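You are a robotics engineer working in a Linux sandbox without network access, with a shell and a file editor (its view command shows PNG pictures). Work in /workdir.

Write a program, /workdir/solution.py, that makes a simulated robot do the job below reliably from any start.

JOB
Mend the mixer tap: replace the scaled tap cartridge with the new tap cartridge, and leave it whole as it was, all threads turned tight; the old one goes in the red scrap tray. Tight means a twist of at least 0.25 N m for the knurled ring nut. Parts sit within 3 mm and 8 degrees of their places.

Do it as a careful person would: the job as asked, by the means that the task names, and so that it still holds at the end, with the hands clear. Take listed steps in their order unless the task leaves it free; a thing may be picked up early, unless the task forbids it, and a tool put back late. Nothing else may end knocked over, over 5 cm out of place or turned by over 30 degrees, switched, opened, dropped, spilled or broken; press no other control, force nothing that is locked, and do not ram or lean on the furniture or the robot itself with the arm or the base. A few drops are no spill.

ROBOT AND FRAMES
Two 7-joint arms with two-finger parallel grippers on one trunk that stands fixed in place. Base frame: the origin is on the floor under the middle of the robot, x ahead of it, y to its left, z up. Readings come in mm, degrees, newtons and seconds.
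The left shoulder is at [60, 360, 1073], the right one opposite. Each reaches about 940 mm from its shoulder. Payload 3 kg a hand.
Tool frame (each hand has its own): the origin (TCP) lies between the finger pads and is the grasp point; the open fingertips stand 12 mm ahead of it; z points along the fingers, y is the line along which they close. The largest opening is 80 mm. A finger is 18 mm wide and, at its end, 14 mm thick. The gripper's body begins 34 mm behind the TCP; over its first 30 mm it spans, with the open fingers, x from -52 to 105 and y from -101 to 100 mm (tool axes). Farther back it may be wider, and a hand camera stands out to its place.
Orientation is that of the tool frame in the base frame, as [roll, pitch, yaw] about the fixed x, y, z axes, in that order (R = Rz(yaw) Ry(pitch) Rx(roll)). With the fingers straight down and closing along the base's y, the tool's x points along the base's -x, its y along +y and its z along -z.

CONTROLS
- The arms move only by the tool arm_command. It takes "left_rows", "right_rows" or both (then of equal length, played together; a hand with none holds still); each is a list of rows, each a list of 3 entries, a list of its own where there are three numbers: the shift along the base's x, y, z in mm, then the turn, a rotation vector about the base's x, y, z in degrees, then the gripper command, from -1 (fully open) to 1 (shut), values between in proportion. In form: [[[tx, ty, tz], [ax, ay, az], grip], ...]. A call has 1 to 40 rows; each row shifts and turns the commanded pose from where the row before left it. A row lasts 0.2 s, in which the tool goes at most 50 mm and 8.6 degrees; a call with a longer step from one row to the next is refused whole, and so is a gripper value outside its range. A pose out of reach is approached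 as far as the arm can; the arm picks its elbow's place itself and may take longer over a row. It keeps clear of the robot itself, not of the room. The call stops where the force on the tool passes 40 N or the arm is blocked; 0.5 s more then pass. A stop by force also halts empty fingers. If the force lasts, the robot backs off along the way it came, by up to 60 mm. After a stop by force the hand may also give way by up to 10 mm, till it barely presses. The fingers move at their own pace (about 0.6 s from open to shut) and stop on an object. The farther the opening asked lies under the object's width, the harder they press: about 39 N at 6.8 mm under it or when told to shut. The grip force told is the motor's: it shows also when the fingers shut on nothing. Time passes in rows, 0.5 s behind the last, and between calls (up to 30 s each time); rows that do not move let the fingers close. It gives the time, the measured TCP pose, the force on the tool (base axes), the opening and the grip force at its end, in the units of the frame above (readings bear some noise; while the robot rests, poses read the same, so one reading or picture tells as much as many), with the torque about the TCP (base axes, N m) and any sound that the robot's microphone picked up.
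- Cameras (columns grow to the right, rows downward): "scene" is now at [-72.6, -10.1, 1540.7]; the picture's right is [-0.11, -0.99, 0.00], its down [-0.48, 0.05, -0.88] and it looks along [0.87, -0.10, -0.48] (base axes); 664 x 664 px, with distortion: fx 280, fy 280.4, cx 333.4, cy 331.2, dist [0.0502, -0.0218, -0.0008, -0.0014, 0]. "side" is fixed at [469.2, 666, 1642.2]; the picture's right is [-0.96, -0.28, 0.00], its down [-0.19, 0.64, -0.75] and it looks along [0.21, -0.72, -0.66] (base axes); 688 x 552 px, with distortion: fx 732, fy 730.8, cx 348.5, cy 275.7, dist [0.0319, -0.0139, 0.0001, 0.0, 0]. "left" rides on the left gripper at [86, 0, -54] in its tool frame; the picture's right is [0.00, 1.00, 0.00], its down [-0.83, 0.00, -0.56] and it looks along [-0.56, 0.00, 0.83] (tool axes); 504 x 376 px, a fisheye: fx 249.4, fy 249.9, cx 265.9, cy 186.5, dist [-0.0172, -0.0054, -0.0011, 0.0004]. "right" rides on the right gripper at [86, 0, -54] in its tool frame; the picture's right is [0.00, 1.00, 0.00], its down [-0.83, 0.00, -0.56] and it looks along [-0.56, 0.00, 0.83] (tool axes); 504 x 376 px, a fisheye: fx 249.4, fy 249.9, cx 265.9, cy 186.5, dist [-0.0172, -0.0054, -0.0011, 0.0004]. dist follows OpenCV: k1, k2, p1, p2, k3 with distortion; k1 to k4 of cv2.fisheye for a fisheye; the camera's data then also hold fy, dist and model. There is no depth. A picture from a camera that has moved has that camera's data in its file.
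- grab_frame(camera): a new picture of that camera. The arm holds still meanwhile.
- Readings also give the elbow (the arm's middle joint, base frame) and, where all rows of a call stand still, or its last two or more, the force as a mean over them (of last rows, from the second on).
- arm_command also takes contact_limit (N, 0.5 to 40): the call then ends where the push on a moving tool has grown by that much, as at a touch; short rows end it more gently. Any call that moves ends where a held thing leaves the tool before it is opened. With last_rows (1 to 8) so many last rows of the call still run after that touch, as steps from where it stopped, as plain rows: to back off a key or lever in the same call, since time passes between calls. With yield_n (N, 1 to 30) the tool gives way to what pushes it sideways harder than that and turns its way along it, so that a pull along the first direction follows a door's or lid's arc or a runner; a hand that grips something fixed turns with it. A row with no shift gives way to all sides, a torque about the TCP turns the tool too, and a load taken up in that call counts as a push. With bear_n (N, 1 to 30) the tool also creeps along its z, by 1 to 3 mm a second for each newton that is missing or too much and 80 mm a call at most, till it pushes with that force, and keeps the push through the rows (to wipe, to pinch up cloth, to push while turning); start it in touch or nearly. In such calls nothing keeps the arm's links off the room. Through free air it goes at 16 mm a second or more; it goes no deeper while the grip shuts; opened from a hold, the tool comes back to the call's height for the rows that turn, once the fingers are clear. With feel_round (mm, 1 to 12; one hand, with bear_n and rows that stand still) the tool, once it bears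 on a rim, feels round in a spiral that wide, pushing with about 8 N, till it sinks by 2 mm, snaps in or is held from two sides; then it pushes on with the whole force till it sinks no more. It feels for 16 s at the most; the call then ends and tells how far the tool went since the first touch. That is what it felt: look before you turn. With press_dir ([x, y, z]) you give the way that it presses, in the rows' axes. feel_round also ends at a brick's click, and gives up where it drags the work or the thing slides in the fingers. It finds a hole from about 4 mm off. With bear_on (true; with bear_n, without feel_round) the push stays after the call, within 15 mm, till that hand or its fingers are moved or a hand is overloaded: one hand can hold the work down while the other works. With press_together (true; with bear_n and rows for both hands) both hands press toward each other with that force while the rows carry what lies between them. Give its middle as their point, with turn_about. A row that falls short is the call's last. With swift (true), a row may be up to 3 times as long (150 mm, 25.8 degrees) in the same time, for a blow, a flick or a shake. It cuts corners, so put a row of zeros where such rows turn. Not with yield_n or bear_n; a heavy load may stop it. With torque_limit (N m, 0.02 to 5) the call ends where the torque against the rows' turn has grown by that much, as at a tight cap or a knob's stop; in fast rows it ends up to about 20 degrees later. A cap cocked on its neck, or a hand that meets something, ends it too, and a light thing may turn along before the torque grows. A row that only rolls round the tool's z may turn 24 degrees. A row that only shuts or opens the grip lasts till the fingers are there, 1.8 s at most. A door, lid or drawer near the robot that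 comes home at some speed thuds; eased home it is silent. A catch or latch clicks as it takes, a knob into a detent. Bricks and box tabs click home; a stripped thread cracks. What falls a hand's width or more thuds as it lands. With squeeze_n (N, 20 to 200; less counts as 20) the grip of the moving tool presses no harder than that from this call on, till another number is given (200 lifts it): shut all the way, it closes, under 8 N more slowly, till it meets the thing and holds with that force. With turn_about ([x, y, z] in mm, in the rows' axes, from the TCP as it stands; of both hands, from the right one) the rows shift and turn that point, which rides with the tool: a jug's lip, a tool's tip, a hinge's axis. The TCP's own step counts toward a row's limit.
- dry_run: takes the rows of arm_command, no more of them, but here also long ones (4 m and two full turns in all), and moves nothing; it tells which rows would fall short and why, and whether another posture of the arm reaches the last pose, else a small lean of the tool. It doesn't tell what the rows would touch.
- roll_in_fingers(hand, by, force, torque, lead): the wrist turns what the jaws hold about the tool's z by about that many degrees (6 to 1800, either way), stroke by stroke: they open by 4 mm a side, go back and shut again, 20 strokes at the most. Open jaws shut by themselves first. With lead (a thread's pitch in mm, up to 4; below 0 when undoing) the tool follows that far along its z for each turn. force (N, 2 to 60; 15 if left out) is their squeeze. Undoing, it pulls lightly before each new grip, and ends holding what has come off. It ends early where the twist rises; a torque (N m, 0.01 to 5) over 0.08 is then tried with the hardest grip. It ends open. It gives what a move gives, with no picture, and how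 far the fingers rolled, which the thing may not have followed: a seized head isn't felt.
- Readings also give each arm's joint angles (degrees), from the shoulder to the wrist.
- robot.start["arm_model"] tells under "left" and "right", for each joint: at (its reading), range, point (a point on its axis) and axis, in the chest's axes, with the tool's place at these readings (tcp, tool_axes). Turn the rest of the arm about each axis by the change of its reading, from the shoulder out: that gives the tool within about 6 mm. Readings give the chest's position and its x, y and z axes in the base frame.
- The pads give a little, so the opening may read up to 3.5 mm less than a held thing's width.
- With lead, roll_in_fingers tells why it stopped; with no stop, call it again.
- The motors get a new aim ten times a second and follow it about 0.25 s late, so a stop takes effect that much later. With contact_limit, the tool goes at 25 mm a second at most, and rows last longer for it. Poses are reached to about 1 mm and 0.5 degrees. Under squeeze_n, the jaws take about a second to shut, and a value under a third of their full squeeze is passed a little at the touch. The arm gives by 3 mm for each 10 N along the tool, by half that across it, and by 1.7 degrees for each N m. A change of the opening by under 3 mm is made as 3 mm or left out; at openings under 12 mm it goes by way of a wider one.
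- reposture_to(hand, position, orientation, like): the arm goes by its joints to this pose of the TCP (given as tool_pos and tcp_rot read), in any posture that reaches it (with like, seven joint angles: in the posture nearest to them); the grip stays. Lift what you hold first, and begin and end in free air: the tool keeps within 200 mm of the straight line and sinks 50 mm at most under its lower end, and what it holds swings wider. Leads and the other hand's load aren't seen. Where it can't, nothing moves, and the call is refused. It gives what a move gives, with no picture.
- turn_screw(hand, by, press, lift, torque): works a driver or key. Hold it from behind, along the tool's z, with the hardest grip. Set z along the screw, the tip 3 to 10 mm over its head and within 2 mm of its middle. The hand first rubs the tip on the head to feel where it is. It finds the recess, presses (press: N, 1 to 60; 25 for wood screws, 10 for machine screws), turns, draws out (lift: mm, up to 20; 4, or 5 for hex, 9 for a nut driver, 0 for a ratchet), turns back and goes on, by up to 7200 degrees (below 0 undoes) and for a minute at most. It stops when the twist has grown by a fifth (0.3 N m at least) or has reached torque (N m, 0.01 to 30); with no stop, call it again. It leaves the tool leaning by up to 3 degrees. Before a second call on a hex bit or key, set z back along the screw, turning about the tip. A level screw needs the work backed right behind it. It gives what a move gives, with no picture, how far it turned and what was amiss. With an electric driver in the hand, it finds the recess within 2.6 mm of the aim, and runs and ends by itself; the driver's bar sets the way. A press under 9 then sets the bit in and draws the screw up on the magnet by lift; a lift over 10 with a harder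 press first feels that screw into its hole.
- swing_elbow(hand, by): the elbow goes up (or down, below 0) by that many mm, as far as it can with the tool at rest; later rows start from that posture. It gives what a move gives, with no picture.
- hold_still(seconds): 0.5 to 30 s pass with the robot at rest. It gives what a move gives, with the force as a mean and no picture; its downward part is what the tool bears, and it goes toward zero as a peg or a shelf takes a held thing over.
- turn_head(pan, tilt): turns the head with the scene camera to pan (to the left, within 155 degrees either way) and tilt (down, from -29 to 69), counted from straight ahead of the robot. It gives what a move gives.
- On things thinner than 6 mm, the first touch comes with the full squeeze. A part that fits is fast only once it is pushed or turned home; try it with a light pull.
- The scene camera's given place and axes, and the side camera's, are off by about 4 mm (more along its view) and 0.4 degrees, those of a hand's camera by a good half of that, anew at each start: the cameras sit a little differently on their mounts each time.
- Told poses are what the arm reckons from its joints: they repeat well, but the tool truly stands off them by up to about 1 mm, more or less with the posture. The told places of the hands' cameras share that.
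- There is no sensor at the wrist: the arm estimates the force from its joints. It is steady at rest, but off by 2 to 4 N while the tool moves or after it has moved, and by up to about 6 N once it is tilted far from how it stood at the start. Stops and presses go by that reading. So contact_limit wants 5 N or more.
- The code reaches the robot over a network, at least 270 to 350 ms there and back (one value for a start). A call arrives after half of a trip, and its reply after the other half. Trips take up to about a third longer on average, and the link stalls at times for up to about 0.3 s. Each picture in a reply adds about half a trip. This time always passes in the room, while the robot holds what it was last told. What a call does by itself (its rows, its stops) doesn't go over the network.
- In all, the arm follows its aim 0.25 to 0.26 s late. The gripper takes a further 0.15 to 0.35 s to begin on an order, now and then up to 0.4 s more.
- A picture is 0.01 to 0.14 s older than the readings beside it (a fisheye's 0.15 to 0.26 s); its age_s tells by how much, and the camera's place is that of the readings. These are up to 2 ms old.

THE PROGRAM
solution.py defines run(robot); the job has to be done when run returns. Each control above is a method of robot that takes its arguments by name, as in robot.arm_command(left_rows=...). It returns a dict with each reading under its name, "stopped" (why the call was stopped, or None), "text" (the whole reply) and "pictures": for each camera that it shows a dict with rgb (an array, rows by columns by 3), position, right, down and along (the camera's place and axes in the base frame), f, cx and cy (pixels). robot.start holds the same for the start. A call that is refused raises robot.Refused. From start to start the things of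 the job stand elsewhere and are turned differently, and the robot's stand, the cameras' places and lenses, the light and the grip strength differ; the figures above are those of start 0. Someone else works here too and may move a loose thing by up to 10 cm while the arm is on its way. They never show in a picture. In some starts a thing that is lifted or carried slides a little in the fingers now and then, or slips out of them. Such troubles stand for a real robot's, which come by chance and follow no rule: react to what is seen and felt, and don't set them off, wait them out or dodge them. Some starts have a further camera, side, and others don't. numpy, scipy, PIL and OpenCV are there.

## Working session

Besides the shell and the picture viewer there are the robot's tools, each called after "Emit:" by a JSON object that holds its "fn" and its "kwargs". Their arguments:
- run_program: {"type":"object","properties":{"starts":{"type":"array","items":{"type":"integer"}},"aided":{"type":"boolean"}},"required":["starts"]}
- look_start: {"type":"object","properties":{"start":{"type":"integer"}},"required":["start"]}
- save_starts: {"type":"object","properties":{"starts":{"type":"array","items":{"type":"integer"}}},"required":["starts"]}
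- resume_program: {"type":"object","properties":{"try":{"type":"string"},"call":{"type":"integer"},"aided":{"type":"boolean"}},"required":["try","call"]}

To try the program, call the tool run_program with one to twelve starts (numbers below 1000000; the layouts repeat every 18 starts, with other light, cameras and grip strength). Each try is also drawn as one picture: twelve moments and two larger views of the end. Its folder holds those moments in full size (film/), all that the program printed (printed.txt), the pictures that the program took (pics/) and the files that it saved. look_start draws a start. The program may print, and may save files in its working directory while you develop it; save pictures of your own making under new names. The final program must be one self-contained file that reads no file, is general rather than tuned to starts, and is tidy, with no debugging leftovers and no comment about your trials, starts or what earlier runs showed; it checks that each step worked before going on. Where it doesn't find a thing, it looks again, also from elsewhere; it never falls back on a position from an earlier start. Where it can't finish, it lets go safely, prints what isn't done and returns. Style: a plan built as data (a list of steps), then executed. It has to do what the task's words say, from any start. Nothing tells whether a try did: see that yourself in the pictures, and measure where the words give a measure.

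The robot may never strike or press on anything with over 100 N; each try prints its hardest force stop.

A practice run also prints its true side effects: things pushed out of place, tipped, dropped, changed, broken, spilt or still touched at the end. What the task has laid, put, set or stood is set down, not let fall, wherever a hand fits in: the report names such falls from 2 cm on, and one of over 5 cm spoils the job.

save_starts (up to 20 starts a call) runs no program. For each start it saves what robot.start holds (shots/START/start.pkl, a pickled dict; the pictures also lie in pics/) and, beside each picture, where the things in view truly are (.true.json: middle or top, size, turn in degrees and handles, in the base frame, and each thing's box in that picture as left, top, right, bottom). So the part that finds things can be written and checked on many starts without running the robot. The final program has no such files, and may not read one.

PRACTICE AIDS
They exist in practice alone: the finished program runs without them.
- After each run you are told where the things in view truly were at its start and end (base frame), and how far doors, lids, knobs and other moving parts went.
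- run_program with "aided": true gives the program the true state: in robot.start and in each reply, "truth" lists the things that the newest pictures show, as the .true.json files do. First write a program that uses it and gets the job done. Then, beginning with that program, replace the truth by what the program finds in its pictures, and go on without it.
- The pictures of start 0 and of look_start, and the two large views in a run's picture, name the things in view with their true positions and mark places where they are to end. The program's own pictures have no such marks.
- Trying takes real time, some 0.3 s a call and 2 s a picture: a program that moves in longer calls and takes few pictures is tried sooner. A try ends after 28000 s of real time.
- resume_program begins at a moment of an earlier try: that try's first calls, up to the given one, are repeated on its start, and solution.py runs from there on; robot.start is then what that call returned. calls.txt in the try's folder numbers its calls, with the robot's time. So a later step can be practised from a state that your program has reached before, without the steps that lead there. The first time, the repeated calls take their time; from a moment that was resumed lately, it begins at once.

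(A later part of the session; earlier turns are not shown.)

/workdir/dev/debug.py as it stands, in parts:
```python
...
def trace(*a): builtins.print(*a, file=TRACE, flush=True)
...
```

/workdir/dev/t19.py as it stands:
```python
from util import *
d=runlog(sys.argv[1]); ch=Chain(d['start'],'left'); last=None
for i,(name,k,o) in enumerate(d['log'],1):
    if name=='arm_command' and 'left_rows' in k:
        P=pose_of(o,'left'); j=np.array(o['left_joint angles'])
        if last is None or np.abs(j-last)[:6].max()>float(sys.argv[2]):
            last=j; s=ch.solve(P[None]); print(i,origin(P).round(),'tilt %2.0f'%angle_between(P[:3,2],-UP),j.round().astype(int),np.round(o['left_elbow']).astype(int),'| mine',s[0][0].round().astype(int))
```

Emit:
{"fn": "run_program", "kwargs": {"starts": [2,5,10,11,16,17], "aided": true}}

```text
start 2: the program ran to its end; ended at 504 s after 200 calls; force stops 0; side effects: none; picture: runs/021_start2/film.png
truly, at the start (base frame, mm): new tap cartridge middle [486.0, 403.0, 945.0], turned 83.0 degrees; tap dome middle [387.0, 529.0, 1036.0], turned -45.0 degrees; tap lever middle [359.0, 557.0, 1077.0], turned -45.0 degrees; tray top [638.0, 284.0, 914.0], turned -29.0 degrees
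truly, at the end (base frame, mm): new tap cartridge middle [387.0, 528.0, 1041.0], turned -45.0 degrees; tap dome middle [387.0, 529.0, 1036.0], turned -100.0 degrees; tap lever middle [359.0, 557.0, 1077.0], turned -44.0 degrees; scaled tap cartridge middle [638.0, 284.0, 949.0], turned -46.0 degrees; tray top [638.0, 284.0, 914.0], turned -29.0 degrees
truly, parts that move: top left new kitchen units drawer slides from 0 (shut) to 475 (open) mm: 0 at the start, 0 to 0 on the way, 0 at the end; second left new kitchen units drawer slides from 0 (shut) to 475 (open) mm: 0 at the start, 0 to 0 on the way, 0 at the end; top right new kitchen units drawer slides from 0 (shut) to 475 (open) mm: 0 at the start, 0 to 0 on the way, 0 at the end; second right new kitchen units drawer slides from 0 (shut) to 475 (open) mm: 0 at the start, 0 to 0 on the way, 0 at the end
find the tap and the things around it
measure where the tap stands
pull off the lever
  setback: the left arm was stopped in row 24 (left hand): the arm was blocked; the commanded pose is now the measured one
  setback: the left arm was stopped in row 4 (left hand): the arm was blocked (hand on something outside); the commanded pose is now the measured one
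  setback: the left arm was stopped in row 3 (left hand): the arm was blocked (hand on something outside); the commanded pose is now the measured one
pull off the dome
  setback: the left arm was stopped in row 26 (left hand): the arm was blocked; the commanded pose is now the measured one
  setback: the left arm was stopped in row 4 (left hand): the arm was blocked; the commanded pose is now the measured one
  setback: the left arm was stopped in row 4 (left hand): the arm was blocked; the commanded pose is now the measured one
unscrew the ring nut
put the scaled cartridge into the tray
seat the new cartridge
screw the ring nut tight
push the dome on
push the lever on
clear the hands
The tap is mended.

start 5: the program ran to its end; ended at 519 s after 204 calls; force stops 0; side effects: none; picture: runs/021_start5/film.png
truly, at the start (base frame, mm): new tap cartridge middle [728.0, -122.0, 945.0], turned -166.0 degrees; tap dome middle [648.0, 50.0, 1036.0], turned -90.0 degrees; tap lever middle [648.0, 90.0, 1077.0], turned -90.0 degrees; tray top [679.0, -265.0, 914.0], turned -90.0 degrees; red scrap tray middle [679.0, -265.0, 922.0], turned -90.0 degrees
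truly, at the end (base frame, mm): new tap cartridge middle [647.0, 50.0, 1041.0], turned -90.0 degrees; tap dome middle [648.0, 50.0, 1036.0], turned -60.0 degrees; tap lever middle [648.0, 90.0, 1077.0], turned -90.0 degrees; scaled tap cartridge middle [680.0, -264.0, 949.0], turned -120.0 degrees; tray top [679.0, -264.0, 914.0], turned -90.0 degrees
truly, parts that move: top left new kitchen units drawer slides from 0 (shut) to 475 (open) mm: 0 at the start, 0 to 0 on the way, 0 at the end; second left new kitchen units drawer slides from 0 (shut) to 475 (open) mm: 0 at the start, 0 to 0 on the way, 0 at the end; top right new kitchen units drawer slides from 0 (shut) to 475 (open) mm: 0 at the start, 0 to 0 on the way, 0 at the end; second right new kitchen units drawer slides from 0 (shut) to 475 (open) mm: 0 at the start, 0 to 0 on the way, 0 at the end
find the tap and the things around it
measure where the tap stands
pull off the lever
pull off the dome
unscrew the ring nut
put the scaled cartridge into the tray
seat the new cartridge
  setback: the new cartridge is not where it was
screw the ring nut tight
  setback: row 1 steps farther than a row can; nothing moved
push the dome on
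push the lever on
clear the hands
The tap is mended.

start 10: the program ran to its end; ended at 513 s after 195 calls; force stops 0; side effects: none; picture: runs/021_start10/film.png
truly, at the start (base frame, mm): new tap cartridge middle [522.0, 143.0, 945.0], turned 116.0 degrees; tap dome middle [648.0, 150.0, 1036.0], turned -90.0 degrees; tap lever middle [648.0, 189.0, 1077.0], turned -90.0 degrees; tray top [614.0, -97.0, 914.0], turned 173.0 degrees; red scrap tray middle [614.0, -97.0, 922.0], turned 173.0 degrees
truly, at the end (base frame, mm): new tap cartridge middle [647.0, 149.0, 1041.0], turned -90.0 degrees; tap dome middle [648.0, 150.0, 1036.0], turned -85.0 degrees; tap lever middle [648.0, 189.0, 1077.0], turned -90.0 degrees; scaled tap cartridge middle [614.0, -97.0, 949.0], turned -90.0 degrees; tray top [614.0, -97.0, 914.0], turned 173.0 degrees
truly, parts that move: top left new kitchen units drawer slides from 0 (shut) to 475 (open) mm: 0 at the start, 0 to 0 on the way, 0 at the end; second left new kitchen units drawer slides from 0 (shut) to 475 (open) mm: 0 at the start, 0 to 0 on the way, 0 at the end; top right new kitchen units drawer slides from 0 (shut) to 475 (open) mm: 0 at the start, 0 to 0 on the way, 0 at the end
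find the tap and the things around it
measure where the tap stands
pull off the lever
pull off the dome
unscrew the ring nut
put the scaled cartridge into the tray
seat the new cartridge
  setback: the new cartridge slipped
screw the ring nut tight
push the dome on
push the lever on
clear the hands
The tap is mended.

start 11: the program ran to its end; ended at 496 s after 193 calls; force stops 0; side effects: none; picture: runs/021_start11/film.png
truly, at the start (base frame, mm): new tap cartridge middle [554.0, 99.0, 945.0], turned -66.0 degrees; tap dome middle [648.0, 150.0, 1036.0], turned -90.0 degrees; tap lever middle [648.0, 190.0, 1077.0], turned -90.0 degrees; tray top [651.0, -52.0, 914.0], turned -86.0 degrees
truly, at the end (base frame, mm): new tap cartridge middle [647.0, 150.0, 1041.0], turned -90.0 degrees; tap dome middle [648.0, 150.0, 1036.0], turned -90.0 degrees; tap lever middle [649.0, 190.0, 1077.0], turned -91.0 degrees; scaled tap cartridge middle [650.0, -52.0, 949.0], turned -90.0 degrees; tray top [651.0, -52.0, 914.0], turned -86.0 degrees
truly, parts that move: top left new kitchen units drawer slides from 0 (shut) to 475 (open) mm: 0 at the start, 0 to 0 on the way, 0 at the end; second left new kitchen units drawer slides from 0 (shut) to 475 (open) mm: 0 at the start, 0 to 0 on the way, 0 at the end; top right new kitchen units drawer slides from 0 (shut) to 475 (open) mm: 0 at the start, 0 to 0 on the way, 0 at the end
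find the tap and the things around it
measure where the tap stands
pull off the lever
pull off the dome
unscrew the ring nut
put the scaled cartridge into the tray
seat the new cartridge
  setback: the new cartridge is not where it was
screw the ring nut tight
  setback: the ring nut is not where it was
push the dome on
push the lever on
clear the hands
The tap is mended.

start 16: the program ran to its end; ended at 480 s after 194 calls; force stops 0; side effects: none; picture: runs/021_start16/film.png
truly, at the start (base frame, mm): new tap cartridge middle [782.0, 35.0, 945.0], turned 82.0 degrees; tap dome middle [748.0, 200.0, 1036.0], turned -90.0 degrees; tap lever middle [748.0, 240.0, 1077.0], turned -90.0 degrees; tray top [780.0, -152.0, 914.0], turned -100.0 degrees
truly, at the end (base frame, mm): new tap cartridge middle [747.0, 200.0, 1041.0], turned -90.0 degrees; tap dome middle [748.0, 200.0, 1036.0], turned -90.0 degrees; tap lever middle [747.0, 240.0, 1077.0], turned -89.0 degrees; scaled tap cartridge middle [757.0, -137.0, 949.0], turned -23.0 degrees; tray top [780.0, -152.0, 914.0], turned -100.0 degrees
truly, parts that move: top left new kitchen units drawer slides from 0 (shut) to 475 (open) mm: 0 at the start, 0 to 0 on the way, 0 at the end; second left new kitchen units drawer slides from 0 (shut) to 475 (open) mm: 0 at the start, 0 to 0 on the way, 0 at the end; top right new kitchen units drawer slides from 0 (shut) to 475 (open) mm: 0 at the start, 0 to 0 on the way, 0 at the end; second right new kitchen units drawer slides from 0 (shut) to 475 (open) mm: 0 at the start, 0 to 0 on the way, 0 at the end
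find the tap and the things around it
measure where the tap stands
pull off the lever
pull off the dome
unscrew the ring nut
put the scaled cartridge into the tray
seat the new cartridge
  setback: the left arm fell short
screw the ring nut tight
push the dome on
push the lever on
clear the hands
The tap is mended.

start 17: the program ran to its end; ended at 695 s after 327 calls; force stops 10, the hardest at 42 N; side effects: none; picture: runs/021_start17/film.png
truly, at the start (base frame, mm): new tap cartridge middle [790.0, 185.0, 945.0], turned -56.0 degrees; tap dome middle [698.0, 150.0, 1036.0], turned -90.0 degrees; tap lever middle [698.0, 190.0, 1077.0], turned -90.0 degrees; tray top [679.0, -119.0, 914.0], turned 19.0 degrees; red scrap tray middle [679.0, -119.0, 922.0], turned 19.0 degrees
truly, at the end (base frame, mm): new tap cartridge middle [698.0, 151.0, 1050.0], turned 5.0 degrees; knurled ring nut middle [801.0, 520.0, 921.0], turned -13.0 degrees; tap dome middle [818.0, 395.0, 927.0], turned -90.0 degrees; tap lever middle [710.0, 449.0, 930.0], turned -90.0 degrees; scaled tap cartridge middle [679.0, -119.0, 949.0], turned -105.0 degrees; tray top [679.0, -119.0, 914.0], turned 19.0 degrees
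truly, parts that move: top left new kitchen units drawer slides from 0 (shut) to 475 (open) mm: 0 at the start, 0 to 0 on the way, 0 at the end; second left new kitchen units drawer slides from 0 (shut) to 475 (open) mm: 0 at the start, 0 to 0 on the way, 0 at the end; top right new kitchen units drawer slides from 0 (shut) to 475 (open) mm: 0 at the start, 0 to 0 on the way, 0 at the end; second right new kitchen units drawer slides from 0 (shut) to 475 (open) mm: 0 at the start, 0 to 0 on the way, 0 at the end
find the tap and the things around it
measure where the tap stands
pull off the lever
pull off the dome
unscrew the ring nut
put the scaled cartridge into the tray
seat the new cartridge
  setback: the new cartridge is not where it was
  setback: the new cartridge is not where it was
  setback: the jaws did not get hold of the new cartridge
  setback: the jaws did not get hold of the new cartridge
  setback: the jaws did not get hold of the new cartridge
  setback: the jaws did not get hold of the new cartridge
  setback: the jaws did not get hold of the new cartridge
  setback: the jaws did not get hold of the new cartridge
  setback: the jaws did not get hold of the new cartridge
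  setback: the jaws did not get hold of the new cartridge
  setback: the jaws did not get hold of the new cartridge
  setback: the jaws did not get hold of the new cartridge
Stopping, as there were too many setbacks. Not done: seat the new cartridge; screw the ring nut tight; push the dome on; push the lever on; clear the hands.
```

```bash
cd /workdir/runs; cat > ../dev/sb.sh <<'E'
#!/bin/bash
# sb.sh run before after [max]: context of setbacks
grep -m${4:-3} -B$2 -A$3 "setback" /workdir/runs/$1*/trace.txt | sed -E 's/^ +//; s/np\.float64//g; s/array//g' | cut -c1-${W:-175}
E
chmod +x ../dev/sb.sh; ../dev/sb.sh 021_start2 4 3 3; python ../dev/t19.py 021_start2 25 | head -12; echo; ../dev/sb.sh 021_start5 7 3;  echo; ../dev/sb.sh 021_start16 7 3
```

```text
> rearrange lever:held
plan_move 1 grips 50 spots 0.1s ('left', 'w', 42.5, 'grasp', ([-0.5,  0. , 19.4]), 'picktilt 0', ([342. , 834. , 929.9]), 'tilt 0', 'stance', 0, 'cost 29')
> carry lever:held
#20 t63 l n32  [349.3, 784.3, 1131.9] yaw -45.2 tilt 0.6 F [2.7, 0.5, -2.2] Tz 0.0 w 42.5 STOP the arm was blocked; the commanded pose  ['the left wrist leant on something, up
setback: the left arm was stopped in row 24 (left hand): the arm was blocked; the commanded pose is now the measured one
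> recover
> check_hold lever:held
refine q 0.64 s 44 [ 0.4 -0.5 -0.3] [1. 1. 0.]
--
> rearrange lever:held
plan_move 1 grips 50 spots 0.1s ('left', 'w', 42.5, 'grasp', ([-0.5, -0. , 19.4]), 'picktilt 1', ([341.6, 833.6, 929.9]), 'tilt 0', 'stance', 0, 'cost 33')
> carry lever:held
#22 t66 l n13  [347.9, 783.7, 1131.6] yaw -45.2 tilt 1.2 F [1.8, 0.6, -1.3] Tz 0.02 w 42.5 STOP the arm was blocked (hand on something o ['the left wrist leant on something, u
setback: the left arm was stopped in row 4 (left hand): the arm was blocked (hand on something outside); the commanded pose is now the measured one
> recover
> check_hold lever:held
refine q 0.63 s 44 [ 0.  -0.3  0. ] [0.9 0.9 0.3]
--
> rearrange lever:held
plan_move 1 grips 50 spots 0.1s ('left', 'w', 42.5, 'grasp', ([-0.5,  0. , 19.4]), 'picktilt 1', ([360.1, 852.2, 929.9]), 'tilt 0', 'stance', 0, 'cost 34')
> carry lever:held
#24 t68 l n15  [346.6, 782.3, 1131.4] yaw -45.2 tilt 1.6 F [1.9, -1.0, -2.1] Tz 0.04 w 42.5 STOP the arm was blocked (hand on something o ['the left wrist leant on something, 
setback: the left arm was stopped in row 3 (left hand): the arm was blocked (hand on something outside); the commanded pose is now the measured one
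> recover
> check_hold lever:held
refine q 0.66 s 45 [ 0.7 -0.1 -0.3] [ 1.   1.  -0.6]
2 [ 388.  531. 1116.] tilt  0 [ 13 -41 -34 143 -22  74 -53] [ -83  439 1356] | mine [-13 -35 -12 144  -7  70 -67]
12 [ 384.  533. 1124.] tilt  0 [-26 -35  -1 144  -1  70  18] [ -41  312 1380] | mine [-16 -35 -11 144  -6  71  23]
20 [ 349.  784. 1132.] tilt  1 [-11 -11 -42 118  -8  70 -95] [  51  414 1395] | mine [-31  -9 -24 118  -4  70 -98]
26 [323. 798. 960.] tilt  0 [ -13    4  -46  133    4   44 -107] [ 122  435 1385] | mine [ -34    3  -25  133    2   44 -105]
31 [ 388.  529. 1089.] tilt  0 [-21 -33  -6 148  -4  65  21] [ -38  332 1383] | mine [-16 -33 -10 147  -6  66  23]
35 [ 384.  806. 1131.] tilt  0 [-22  -2 -32 111  -1  70 -53] [ 101  423 1391] | mine [-32  -1 -22 111  -1  71 -53]
42 [368. 898. 935.] tilt  0 [-32  24 -30 110  16  49 -71] [ 203  498 1332] | mine [-39  23 -23 111  12  49 -68]
46 [ 386.  530. 1090.] tilt  0 [-20 -33  -7 148  -4  65  21] [ -43  335 1382] | mine [-16 -34 -10 148  -6  66  23]
48 [ 388.  528. 1042.] tilt  0 [  18  -40  -42  151  -29   64 -145] [ -74  461 1353] | mine [   1  -34  -27  152  -17   59 -155]
51 [ 388.  529. 1045.] tilt  0 [-26 -30  -2 152  -1  58  52] [ -20  324 1387] | mine [-18 -31  -9 152  -6  58  56]
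53 [ 388.  528. 1046.] tilt  0 [  16  -40  -41  151  -28   64 -143] [ -72  456 1356] | mine [  -1  -33  -26  152  -16   60 -153]
57 [ 387.  529. 1046.] tilt  0 [-27 -30   0 152   0  58  52] [ -18  320 1388] | mine [-18 -31  -9 152  -5  58  57]

#91 t248 swing_elbow {'hand': 'right', 'by': 19.16837420059278} [389.5, -360.1, 1305.0] [22.5, -39.0, -13.5, 118.8, -8.7, 99.3, 10.7] t: 248.1
#92 t255 l n29  [716.8, -116.8, 1005.0] yaw -42.0 tilt 14.9 F [-1.8, 0.9, 1.2] Tz 0.01 w 49.8  
> confirm new cartridge:loose
refine q 0.73 s 62 [ 5.  -0.4  0. ] [-0.  -0.   7.7]
refine q 0.79 s 73 [ 5.2 -0.3  0. ] [-0.  0. -3.]
refine q 0.65 s 60 [ 5.3 -0.5  0. ] [-0.   0.   2.9]
refine q 0.74 s 61 [ 5.3 -0.4  0. ] [0. 0. 3.]
setback: the new cartridge is not where it was
> recover
#94 t258 l n3  [708.2, -108.9, 1047.3] yaw -41.9 tilt 14.9 F [1.0, 1.3, -1.1] Tz -0.12 w 49.8  
> fetch new cartridge:loose
--
< check_hold None ring nut [ 647.7   50.  1097.6] tilt 0 yaw -59.7 | TRUE#128 [648.0, 50.0, 1097.0] tilt 1 yaw -16.0 held
#129 t339 l n6  [648.9, 50.5, 1063.7] yaw 30.3 tilt 0.2 F [-1.1, 0.7, -0.9] Tz -0.05 w 46.8  
#130 t342 l n8 {'contact_limit': 7} [648.1, 50.0, 1045.2] yaw 29.9 tilt 0.1 F [-0.3, 0.6, -0.3] Tz 0.14 w 46.8 STOP the force on the tool changed by as much 
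#131 t344 l n8 {'bear_n': 10} [648.1, 50.0, 1045.2] yaw 29.9 tilt 0.1 F [-5.5, 3.1, 8.7] Tz 0.14 w 46.8  
#132 t346 l n1  [648.1, 50.0, 1045.1] yaw 29.9 tilt 0.1 F [-0.4, 0.8, -0.3] Tz 0.15 w 60.9  
> screw_down ring nut:on the tap
#133 t347 l n1  [648.1, 50.0, 1045.2] yaw 29.9 tilt 0.1 F [-0.4, 0.8, -0.3] Tz 0.14 w 60.9  
setback: row 1 steps farther than a row can; nothing moved
> recover
#134 t349 l n3  [648.2, 50.2, 1084.7] yaw 29.9 tilt 0.1 F [-1.7, 1.4, -0.4] Tz -0.05 w 60.9  
> fetch ring nut:on the tap

#93 t240 l n1  [780.4, 35.4, 961.0] yaw -172.0 tilt 0.1 F [0.4, -0.4, -0.1] Tz -0.02 w 22.3  
> offer new cartridge:held
#94 t242 l n34  [778.5, 36.3, 1030.2] yaw -172.1 tilt 0.0 F [-0.3, -1.6, -1.1] Tz -0.05 w 22.4  ['left hand out of reach, approached as far as the arm can: row 4 (row 4: the a
#95 t243 swing_elbow {'hand': 'left', 'by': 18.626973091235868} [778.7, 36.3, 1030.5] [18.2, 62.4, 20.8, 28.0, -18.3, 91.1, -144.2] t: 242.9
#96 t247 l n26  [764.9, 109.8, 1078.2] yaw 110.0 tilt 0.1 F [-0.1, -0.8, -0.4] Tz -0.03 w 22.4  ['left hand out of reach, approached as far as the arm can: row 12 (row 12: joi
#97 t248 l n15  [764.6, 110.9, 1079.0] yaw 109.0 tilt 0.1 F [0.6, -0.5, -0.3] Tz 0.03 w 22.4  ['left hand out of reach, approached as far as the arm can: row 1 (row 1: joint 7
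#98 t250 l n15  [764.3, 111.4, 1079.0] yaw 109.0 tilt 0.1 F [0.7, -0.8, -0.9] Tz 0.08 w 22.4  ['left hand out of reach, approached as far as the arm can: row 1 (row 1: joint 7
setback: the left arm fell short
> recover
> check_hold new cartridge:held
refine q 0.57 s 46 [-0.1  0.4  2.2] [ 2.5  0.9 -0.3]
```

```bash
cd /workdir/runs; sed -n '/^seat the new/,$p' 021_start17/trace.txt | sed -E 's/^ +//' | cut -c1-175 | grep -v "refine" | head -75
```

```text
seat the new cartridge
> fetch new cartridge:glimpsed
> locate new cartridge:glimpsed
> inspect new cartridge:glimpsed
#80 t217 l n16  [790.9, 184.8, 1018.5] yaw -150.2 tilt 0.1 F [0.5, -0.2, 0.8] Tz -0.13 w 80.0  
#82 t223 l n20  [791.1, 185.1, 1018.3] yaw -29.9 tilt 0.4 F [-0.4, -0.7, 0.2] Tz 0.0 w 80.0  
fit flat q 0.84 s 113 new cartridge [791.6 184.8 944.6] tilt 0 yaw 31.1 | TRUE#83 [790.0, 185.0, 945.0] tilt 0 yaw -56.0
fit lean q 0.90 s 117 new cartridge [790.2 184.9 945. ] tilt 2 yaw -54.5 | TRUE#83 [790.0, 185.0, 945.0] tilt 0 yaw -56.0
< inspect True new cartridge [791.6 184.8 944.6] tilt 0 yaw 31.1 | TRUE#83 [790.0, 185.0, 945.0] tilt 0 yaw -56.0 loose
> pick new cartridge:loose
#84 t232 l n21  [791.2, 184.7, 1005.1] yaw -163.8 tilt 0.1 F [1.0, -1.2, 0.4] Tz 0.06 w 50.0  
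> confirm new cartridge:loose
setback: the new cartridge is not where it was
> recover
#86 t235 l n4  [790.9, 184.8, 1050.2] yaw -163.7 tilt 0.1 F [-0.1, -0.6, -0.8] Tz -0.16 w 50.0  
> fetch new cartridge:loose
> locate new cartridge:loose
> pick new cartridge:loose
#87 t237 l n6  [790.2, 185.2, 1004.8] yaw -167.2 tilt 0.2 F [-0.3, -2.4, -1.4] Tz -0.06 w 50.0  
> confirm new cartridge:loose
setback: the new cartridge is not where it was
> recover
#89 t239 l n3  [790.1, 185.1, 1049.9] yaw -167.2 tilt 0.2 F [0.2, -0.8, -0.8] Tz 0.03 w 50.0  
> fetch new cartridge:loose
> locate new cartridge:loose
> pick new cartridge:loose
#90 t241 l n6  [790.3, 185.3, 1005.2] yaw -167.7 tilt 0.1 F [-0.5, 0.6, 0.7] Tz 0.13 w 50.0  
> confirm new cartridge:loose
< confirm None new cartridge [789.5 186.  944.6] tilt 0 yaw -153.0 | TRUE#91 [790.0, 185.0, 945.0] tilt 0 yaw -56.0 loose
#92 t245 l n12 {'contact_limit': 8} [790.0, 185.2, 959.4] yaw -168.2 tilt 0.1 F [0.8, 0.2, -0.7] Tz 0.13 w 50.0  
#93 t247 l n1  [790.1, 185.3, 959.6] yaw -168.2 tilt 0.3 F [0.0, -0.2, -0.9] Tz 0.03 w 22.4  
> offer new cartridge:held
#94 t252 l n18  [698.8, 149.8, 1135.9] yaw -105.0 tilt 0.1 F [0.6, -0.8, 0.8] Tz -0.01 w 22.4  
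> check_hold new cartridge:held
< check_hold None new cartridge [ 697.8  149.7 1120.9] tilt 0 yaw -90.9 | TRUE#95 [699.0, 149.0, 1121.0] tilt 0 yaw 7.0 held
#96 t255 l n7  [698.9, 150.1, 1092.4] yaw -104.6 tilt 0.2 F [0.8, -0.5, -0.7] Tz 0.0 w 22.4  
#97 t257 l n13 {'contact_limit': 7} [698.1, 149.5, 1080.4] yaw -104.1 tilt 0.1 F [1.6, -1.2, 0.2] Tz 0.05 w 22.4 STOP the force on the tool changed by as much 
#98 t259 l n8 {'bear_n': 10} [698.0, 149.5, 1080.3] yaw -104.1 tilt 0.2 F [-3.5, -1.1, 10.1] Tz 0.08 w 22.4  
#99 t262 l n8 {'bear_n': 10, 'feel_round': 3} [698.0, 149.2, 1075.2] yaw -104.1 tilt 0.3 F [1.1, -0.4, 0.8] Tz 0.0 w 22.4 STOP it sank and bears again, or is held from ['the l
#100 t264 l n7 {'bear_n': 10} [697.8, 149.3, 1071.9] yaw -99.0 tilt 0.4 F [-1.2, 0.0, 7.8] Tz 0.01 w 22.4  
#101 t267 l n7 {'bear_n': 10} [697.8, 150.4, 1066.0] yaw -108.9 tilt 0.2 F [-3.5, 1.0, 8.4] Tz 0.13 w 22.4  
#102 t269 l n8 {'bear_n': 22} [697.8, 150.8, 1065.6] yaw -108.9 tilt 0.6 F [-6.6, 3.4, 21.0] Tz 0.1 w 22.4  
#103 t271 l n1  [698.2, 150.7, 1065.4] yaw -108.9 tilt 0.3 F [0.6, -1.3, -1.7] Tz 0.09 w 36.4  
#104 t273 l n4  [697.8, 149.6, 1097.5] yaw -108.9 tilt 0.3 F [0.4, -0.1, -2.2] Tz -0.02 w 36.4  
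> gauge new cartridge:on the tap
#105 t277 l n18  [699.1, 149.4, 1105.4] yaw -0.4 tilt 0.1 F [0.5, -1.7, -0.4] Tz -0.07 w 36.4  
#106 t279 l n1  [699.1, 149.4, 1105.4] yaw -0.4 tilt 0.1 F [0.6, -1.6, -0.4] Tz -0.08 w 0.0  
#107 t281 l n8 {'contact_limit': 6} [698.7, 149.6, 1097.1] yaw -0.4 tilt 0.1 F [1.7, -2.0, 0.5] Tz -0.16 w 0.0 STOP the force on the tool changed by as much 
#108 t284 l n8 {'bear_n': 25} [699.6, 150.0, 1096.8] yaw 0.2 tilt 0.4 F [-2.4, 2.2, 24.3] Tz -0.17 w 0.0  
#109 t285 l n2  [697.9, 149.2, 1116.6] yaw -0.3 tilt 0.6 F [0.1, 0.2, -0.9] Tz -0.06 w 0.0  
< gauge 9.200000000000045 new cartridge [ 697.6  149.7 1040.6] tilt 0 yaw -90.1 | TRUE#95 [699.0, 149.0, 1121.0] tilt 0 yaw 7.0 on the tap
> gauge new cartridge:on the tap
#110 t287 l n5  [698.9, 149.6, 1106.9] yaw -0.3 tilt 0.0 F [-1.1, -0.4, 0.8] Tz -0.01 w 0.0  
#111 t288 l n1  [698.8, 149.6, 1106.9] yaw -0.3 tilt 0.0 F [-1.1, -0.3, 0.9] Tz -0.01 w 0.0  
#112 t290 l n8 {'contact_limit': 6} [698.9, 149.8, 1096.9] yaw -0.3 tilt 0.0 F [-0.8, -1.4, 0.8] Tz 0.05 w 0.0 STOP the force on the tool changed by as much 
#113 t292 l n8 {'bear_n': 30} [699.3, 150.5, 1096.7] yaw -0.2 tilt 0.9 F [-2.6, 0.9, 30.0] Tz 0.09 w 0.0  
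#114 t293 l n2  [697.9, 148.6, 1114.2] yaw 0.3 tilt 0.9 F [1.5, -1.1, -0.9] Tz -0.05 w 0.0  
< gauge 9.100000000000136 new cartridge [ 697.6  149.7 1040.6] tilt 0 yaw -90.1 | TRUE#95 [699.0, 149.0, 1121.0] tilt 0 yaw 7.0 on the tap
> gauge new cartridge:on the tap
#115 t295 l n5  [698.3, 149.8, 1105.6] yaw -0.2 tilt 0.1 F [0.0, -0.5, -0.8] Tz 0.11 w 0.0  
#116 t296 l n1  [698.3, 149.8, 1105.4] yaw -0.2 tilt 0.1 F [0.0, -0.5, -0.9] Tz 0.11 w 0.0  
#117 t298 l n8 {'contact_limit': 6} [698.5, 149.8, 1096.7] yaw -0.2 tilt 0.1 F [0.3, 0.3, 0.5] Tz -0.05 w 0.0 STOP the force on the tool changed by as much 
#118 t301 l n8 {'bear_n': 30} [698.9, 150.1, 1096.4] yaw -0.1 tilt 0.9 F [-4.1, 2.6, 29.8] Tz 0.0 w 0.0  
#119 t303 l n16 {'contact_limit': 40} [700.0, 150.9, 1096.7] yaw 0.1 tilt 1.2 F [0.4, 0.5, 4.9] Tz -0.13 w 0.0 STOP the force on the tool passed its limit a 
#120 t304 l n2  [698.3, 149.0, 1130.5] yaw -0.1 tilt 0.1 F [-1.0, -0.9, 1.1] Tz -0.01 w 0.0  
< gauge 9.100000000000136 new cartridge [ 697.6  149.7 1040.6] tilt 0 yaw -90.1 | TRUE#95 [699.0, 149.0, 1121.0] tilt 0 yaw 7.0 on the tap
> take_off new cartridge:on the tap
> locate new cartridge:on the tap
> pick new cartridge:on the tap
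#121 t307 l n5  [699.0, 149.5, 1102.2] yaw -0.0 tilt 0.1 F [-0.4, 0.6, 1.3] Tz -0.19 w 50.0  
#122 t310 l n12 {'contact_limit': 8} [698.8, 149.7, 1055.9] yaw 0.0 tilt 0.4 F [-0.5, -0.6, 1.9] Tz 0.03 w 50.0  
#123 t312 l n1  [698.8, 150.1, 1056.3] yaw -0.4 tilt 0.3 F [-0.7, 1.7, 1.7] Tz 0.05 w 36.1  
setback: the jaws did not get hold of the new cartridge
> recover
#124 t313 l n1  [698.8, 149.1, 1056.3] yaw -0.4 tilt 0.3 F [0.2, -1.3, 0.6] Tz 0.01 w 50.0  
```

```bash
cd /workdir/dev; ls; wc -l src/*.py; cat build.sh; cat src/00_head.py src/10_geometry.py src/15_shapes.py
```

```text
build.sh
calib.pkl
calib0.py
calib2.pkl
cam.py
core.py
debug.py
e1.py
e10.py
e11.py
e12.py
e13.py
e14.py
e2.py
e3.py
e4.py
e5.py
e6.py
e7.py
e8.py
e9.py
lib.py
m.png
mont.py
pr.sh
sb.sh
src
sub.py
t1.py
t10.py
t11.py
t12.py
t13.py
t14.py
t15.py
t16.py
t17.py
t18.py
t19.py
t2.py
t3.py
t4.py
t5.py
t6.py
t7.py
t8.py
t9.py
util.py
vplane.py
   23 src/00_head.py
  260 src/10_geometry.py
   68 src/15_shapes.py
  318 src/20_vision.py
   73 src/25_things.py
  193 src/30_arm.py
  247 src/40_scene.py
  183 src/50_planning.py
  208 src/60_handling.py
  283 src/70_job.py
 1856 total
#!/bin/bash
# build.sh [extra files...]: core.py = the sources; ../solution.py = core + extras
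cd /workdir/dev; cat src/*.py > core.py; cat core.py "$@" > ../solution.py
"""Mend a mixer tap: swap its scaled cartridge for the new one.

The job is the list PLAN at the end of this file. Things are found by fitting their shapes to the
hand cameras' pictures; each step checks its result by touch or by sight before the next begins.
Lengths are in mm, angles in degrees, and a pose is a 4 x 4 matrix in the base frame.
"""
import contextlib
import functools
import itertools
from dataclasses import dataclass

import cv2
import numpy as np
from scipy.spatial.transform import Rotation


class GiveUp(Exception):
    """The job cannot go on."""


class Setback(Exception):
    """An attempt went wrong; looking again and starting it afresh may help."""


# ---------------------------------------------------------------------------------------------
# Poses and solids
# ---------------------------------------------------------------------------------------------

EYE = np.eye(4)
UP = np.array([0.0, 0.0, 1.0])


def shift(x=0.0, y=0.0, z=0.0):
    """The pose, or array of poses, that shifts by x, y, z."""
    vector = np.stack(np.broadcast_arrays(x, y, z), -1)
    poses = np.tile(EYE, vector.shape[:-1] + (1, 1))
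    poses[..., :3, 3] = vector
    return poses


def turn(x=0.0, y=0.0, z=0.0):
    """The pose, or array of poses, that turns by the rotation vector x, y, z."""
    vector = np.stack(np.broadcast_arrays(x, y, z), -1).astype(float)
    poses = np.tile(EYE, vector.shape[:-1] + (1, 1))
    matrices = Rotation.from_rotvec(vector.reshape(-1, 3), degrees=True).as_matrix()
    poses[..., :3, :3] = matrices.reshape(vector.shape[:-1] + (3, 3))
    return poses


DOWN = turn(y=180)


def pose_from(position, axes):
    """The pose with the given position and x, y and z axes."""
    pose = shift(*position)
    pose[:3, :3] = Rotation.from_matrix(np.transpose(axes)).as_matrix()
    return pose


def invert(poses):
    return np.linalg.inv(poses)


def rotate(poses, vectors):
    return vectors @ np.swapaxes(poses[..., :3, :3], -1, -2)


def place(poses, points):
    return rotate(poses, np.atleast_2d(points)) + poses[..., None, :3, 3]


def origin(poses):
    return poses[..., :3, 3]


def moved_to(poses, points):
    """The same orientations at other places."""
    return shift(*np.moveaxis(points - origin(poses), -1, 0)) @ poses


def norm(vectors):
    return np.linalg.norm(vectors, axis=-1)


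def unit(vectors):
    return vectors / (norm(vectors)[..., None] + 1e-12)


def wrap(angle):
    return (angle + 180) % 360 - 180


def heading(vectors):
    return np.degrees(np.arctan2(vectors[..., 1], vectors[..., 0]))


def angle_between(first, second):
    return np.degrees(np.arccos(np.clip((unit(first) * unit(second)).sum(-1), -1, 1)))


def swing(first, second):
    """The shortest rotation vector that takes one direction to the other."""
    return unit(np.cross(first, second) + [1e-6, 0, 0]) * angle_between(first, second)


def turn_between(first, second):
    """The rotation vector, in base axes, that takes one orientation to the other."""
    change = second[..., :3, :3] @ np.swapaxes(first[..., :3, :3], -1, -2)
    vectors = Rotation.from_matrix(change.reshape(-1, 3, 3)).as_rotvec(degrees=True)
    return vectors.reshape(change.shape[:-1])


def grid(*axes):
    """All combinations of the values along the axes, as one flat array for each axis."""
    return [values.ravel() for values in np.meshgrid(*axes, indexing="ij")]


def midpoints(length, step):
    """The middles of equal pieces of about one step, as fractions of a length."""
    count = max(1, round(length / step))
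    return (np.arange(count) + 0.5) / count


def line_samples(start, end, step):
    """Points along a line, each with the piece of line that it stands for."""
    along = midpoints(norm(end - start), step)[:, None]
    return start + along * (end - start), np.tile((end - start) / len(along), (len(along), 1))


class Lathe:
    """A solid of revolution about z.

    The profile runs anticlockwise through corners (radius, height, material of the next face).
    """
    CELL, BORDER = 0.25, 12.0

    def __init__(self, *profile, at=EYE):
        self.at = at
        corners = np.array([corner[:2] for corner in profile], float)
        self.faces = [(start, end, corner[2]) for start, end, corner
                      in zip(corners, np.roll(corners, -1, 0), profile) if start[0] + end[0] > 0]
        self.rims = corners[corners[:, 0] > 0]
        self.low = np.array([0.0, corners[:, 1].min() - self.BORDER])
        self.high = corners.max(0) + self.BORDER
        cells = np.ceil((self.high - self.low) / self.CELL).astype(int) + 1
        inside = np.zeros(cells[::-1], np.uint8)
        cv2.fillPoly(inside, [np.round((corners - self.low) / self.CELL).astype(np.int32)], 1)
        self.table = self.CELL * (cv2.distanceTransform(1 - inside, cv2.DIST_L2, 5)
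                                  - cv2.distanceTransform(inside, cv2.DIST_L2, 5))

    def distance(self, points):
        radius, height = np.hypot(points[..., 0], points[..., 1]), points[..., 2]
        near_radius = np.minimum(radius, self.high[0])
        near_height = np.clip(height, self.low[1], self.high[1])
        near = self.table[((near_height - self.low[1]) / self.CELL + 0.5).astype(int),
                          (near_radius / self.CELL + 0.5).astype(int)]
        return near + np.hypot(radius - near_radius, height - near_height)

    @staticmethod
    def ring(radius, height, step):
        angles = 2 * np.pi * midpoints(2 * np.pi * radius, min(step, radius))
        outward = np.stack([np.cos(angles), np.sin(angles), 0 * angles], -1)
        return radius * outward + height * UP, outward, 2 * np.pi * radius / len(angles)

    def patches(self, step):
        """Points on the surface, their normals scaled by area, and their material."""
        for start, end, material in self.faces:
            along = midpoints(norm(end - start), step)
            wide, tall = (end - start) / len(along)
            for fraction in along:
                points, outward, arc = self.ring(*(start + fraction * (end - start)), step)
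                yield points, arc * (tall * outward - wide * UP), material

    def edges(self, eye, step):
        """Points on the rims and on the outline as seen from an eye, with their directions."""
        for radius, height in self.rims:
            points, outward, arc = self.ring(radius, height, step)
            yield points, arc * np.cross(UP, outward)
        for start, end, _ in self.faces:
            wide, tall = end - start
            if tall > 2:
                cosine = (start[0] + wide / tall * (eye[2] - start[1])) / (norm(eye[:2]) + 1e-9)
                for side in (-1, 1) if abs(cosine) < 1 else ():
                    angle = np.arctan2(eye[1], eye[0]) + side * np.arccos(cosine)
                    plane = np.array([[np.cos(angle), np.sin(angle), 0], UP])
                    yield line_samples(start @ plane, end @ plane, step)


class Box:
    """A cuboid given by its spans along x, y and z."""

    def __init__(self, x, y, z, material, at=EYE):
        spans = np.array([x, y, z], float)
        self.half = np.ptp(spans, axis=1) / 2
        self.at = at @ shift(*spans.mean(1))
        self.material = material

    def distance(self, points):
        x, y, z = (np.abs(points[..., axis]) - self.half[axis] for axis in range(3))
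        outside = np.sqrt(np.maximum(x, 0) ** 2 + np.maximum(y, 0) ** 2 + np.maximum(z, 0) ** 2)
        return outside + np.minimum(np.maximum(np.maximum(x, y), z), 0)

    def patches(self, step):
        for axis, sign in itertools.product(range(3), (-1, 1)):
            spans = [(2 * midpoints(2 * half, step) - 1) * half for half in self.half]
            spans[axis] = [sign * self.half[axis]]
            points = np.stack(grid(*spans), -1)
            area = 4 * self.half.prod() / self.half[axis] / len(points)
            yield points, np.tile(sign * area * EYE[axis, :3], (len(points), 1)), self.material

    def edges(self, eye, step):
        for axis, first, second in itertools.product(range(3), (-1, 1), (-1, 1)):
            start, end = (np.roll([sign, first, second], axis) * self.half for sign in (-1, 1))
            yield line_samples(start, end, step)


def rod(start, end, radius, material):
    """A cylinder between two points of the x-z plane."""
    (x, z), length = start, np.hypot(*np.subtract(end, start))
    lean = np.degrees(np.arctan2(*np.subtract(end, start)))
    return Lathe((0, 0, material), (radius, 0, material), (radius, length, material),
                 (0, length, material), at=shift(x, 0, z) @ turn(y=lean))


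class Shape:
    """A union of solids, with its surface sampled about one step apart."""

    def __init__(self, *solids, step=2.5):
        self.solids, self.step = solids, step
        self.into = [invert(solid.at) for solid in solids]
        patches = [(place(solid.at, points), rotate(solid.at, areas), [material] * len(points))
                   for solid in solids for points, areas, material in solid.patches(step)]
        points, areas, materials = (np.concatenate(column) for column in zip(*patches))
        bare = self.distance(points + 0.6 * unit(areas)) > 0
        self.points, self.areas, self.materials = points[bare], areas[bare], materials[bare]
        sizes = norm(self.areas)
        shares = {name: sizes[self.materials == name].sum() / sizes.sum() for name in set(self.materials)}
        self.rarity = np.array([min(shares[name] ** -0.5, 6) for name in self.materials])
        self.skin = np.concatenate([self.points, self.edges(1e4 * UP)[0]])
        self.middle = (self.skin.min(0) + self.skin.max(0)) / 2
        self.radius = norm(self.skin - self.middle).max()

    def distance(self, points):
        return np.min([solid.distance(rotate(into, points) + origin(into))
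                       for solid, into in zip(self.solids, self.into)], axis=0)

    def edges(self, eye):
        found = [(place(solid.at, points), rotate(solid.at, pieces))
                 for solid, into in zip(self.solids, self.into)
                 for points, pieces in solid.edges(rotate(into, eye) + origin(into), self.step)]
        return tuple(np.concatenate(column) for column in zip(*found))


@dataclass(eq=False)
class Body:
    """A shape at a pose."""
    shape: Shape
    pose: np.ndarray

    @property
    def middle(self):
        return place(self.pose, self.shape.middle)[0]

    def distance(self, points):
        return self.shape.distance(place(invert(self.pose), points))

    def hides(self, points, eye):
        """Which of the points this body hides from an eye."""
        rays = unit(eye - points)
        nearest = ((self.middle - points) * rays).sum(-1)
        travel = np.maximum(nearest - self.shape.radius, 0) + 1.2
        limit = np.minimum(nearest + self.shape.radius, norm(eye - points))
        hidden = np.zeros(len(points), bool)
        live = np.flatnonzero(norm(points + nearest[:, None] * rays - self.middle) < self.shape.radius)
        into = invert(self.pose)
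        points, rays = place(into, points), rotate(into, rays)
        while len(live := live[travel[live] < limit[live]]):
            gaps = self.shape.distance(points[live] + travel[live, None] * rays[live])
            hidden[live] = gaps < -0.3
            travel[live] += np.maximum(gaps, 1.2)
            live = live[gaps >= -0.3]
        return hidden


# ---------------------------------------------------------------------------------------------
# What the things look like. A part's frame lies in the middle of its underside; on the tap its
# x points along the spout. The tap's frame lies on its axis, at the level of the worktop.
# ---------------------------------------------------------------------------------------------

SLAB_TOP = 34.0
TAP_TOP = 166.0         # the top of a seated cartridge's stem
NUT_TRAVEL = 4.5        # how far the nut goes along its thread
SLAB = Shape(Box((-90, 170), (-75, 75), (0, SLAB_TOP - 1), "granite"), step=7)
TAP = Shape(
    Lathe((0, 33, "chrome"), (28.5, 33, "chrome"), (28.5, 36, "chrome"), (25, 37, "chrome"),
          (25, 109, "chrome"), (20, 109, "brass"), (20, 125, "brass"), (18, 125, "chrome"),
          (18, 96, "chrome"), (0, 96, "chrome")),
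    rod((20, 72), (150, 104), 9.5, "chrome"),
    rod((150, 104), (156, 74), 9.5, "chrome"), step=4)
WHOLE_TAP = Shape(*SLAB.solids, *TAP.solids, rod((0, 109), (0, 174), 23, "chrome"),
                  rod((0, 166), (99, 184), 7, "chrome"), step=7)
TRAY = Shape(
    Box((-55, 55), (-70, 70), (0, 4), "red"),
    *(Box((side * 52, side * 55), (-70, 70), (0, 25), "red") for side in (-1, 1)),
    *(Box((-55, 55), (side * 67, side * 70), (0, 25), "red") for side in (-1, 1)), step=6)
LEAFLET = Shape(Box((0, 2), (-210, 210), (0, 305), "paper", at=turn(y=30)), step=14)

LEVER = Shape(
    Lathe((0, 0, "chrome"), (21.5, 0, "chrome"), (21.5, 24, "chrome"), (18.5, 27, "chrome"),
          (0, 27, "chrome")),
    Box((-4.5, 4.5), (-4.5, 4.5), (-0.2, 1), "chrome"),
    Box((0, 84.3), (-8.3, 8.3), (-3, 3), "chrome", at=shift(16, 0, 22) @ turn(y=-10)),
    *(Lathe((0, 26, colour), (2.7, 26, colour), (2.7, 27.8, colour), (0, 27.8, colour), at=shift(y=y))
      for colour, y in (("red", 4.5), ("blue", -4.5))))
DOME = Shape(Lathe((24.2, 0, "chrome"), (25.7, 0, "chrome"), (24.7, 31.2, "chrome"),
                   (13, 34.3, "chrome"), (13, 32.8, "chrome"), (23.2, 29.8, "chrome")))
NUT = Shape(Lathe((20.3, 0, "brass"), (23.4, 0, "brass"), (23.4, 20.4, "brass"),
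                  (12.2, 21, "brass"), (12.2, 17.5, "brass"), (20.3, 17.5, "brass")))
NEW_CARTRIDGE = Shape(
    Lathe((0, 0, "white"), (17.5, 0, "white"), (17.5, 9, "blue"), (17.5, 34, "blue"),
          (11.9, 34, "white"), (11.9, 47, "white"), (0, 47, "white")),
    Box((-4.5, 4.5), (-4.5, 4.5), (47, 70), "white"),
    Box((-2, 2), (17, 19.5), (15, 32), "red"))
OLD_CARTRIDGE = Shape(Lathe(*((*corner, "beige") for corner in (
    (0, 0), (17.5, 0), (17.5, 34), (11.9, 34), (11.9, 47), (5.3, 47), (5.3, 70), (0, 70)))))

FINGERTIP = 12.0


@functools.cache
def hand_shape(opening):
    """The gripper, in the tool frame."""
    fingers = [Box((-wide, wide), (side * (opening / 2 + inner), side * (opening / 2 + outer)), z, "hand")
               for side in (-1, 1)
               for wide, inner, outer, z in ((9, 0, 14, (-9, FINGERTIP)), (10, 4, 21, (-19, -9)),
                                             (10.5, 9, 28, (-34, -19)))]
    return Shape(*fingers,
                 Box((-22, 22), (-101, 101), (-44, -34), "hand"),
                 Box((-32, 32), (-101, 101), (-100, -44), "hand"),
                 Box((-52, -32), (-45, 45), (-110, -43.5), "hand"), step=8)


CAMERA_AND_WRIST = Shape(
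    Box((-20, 20), (-24, 24), (-32, 0), "hand", at=shift(86, 0, -54) @ turn(y=-34)),
    rod((90, -75), (35, -125), 10, "hand"),
    rod((0, -100), (0, -260), 55, "hand"), step=16)


def hand_points(opening):
    """Points all over the hand, in the tool frame."""
    return np.concatenate([hand_shape(round(opening)).skin, CAMERA_AND_WRIST.skin])
```

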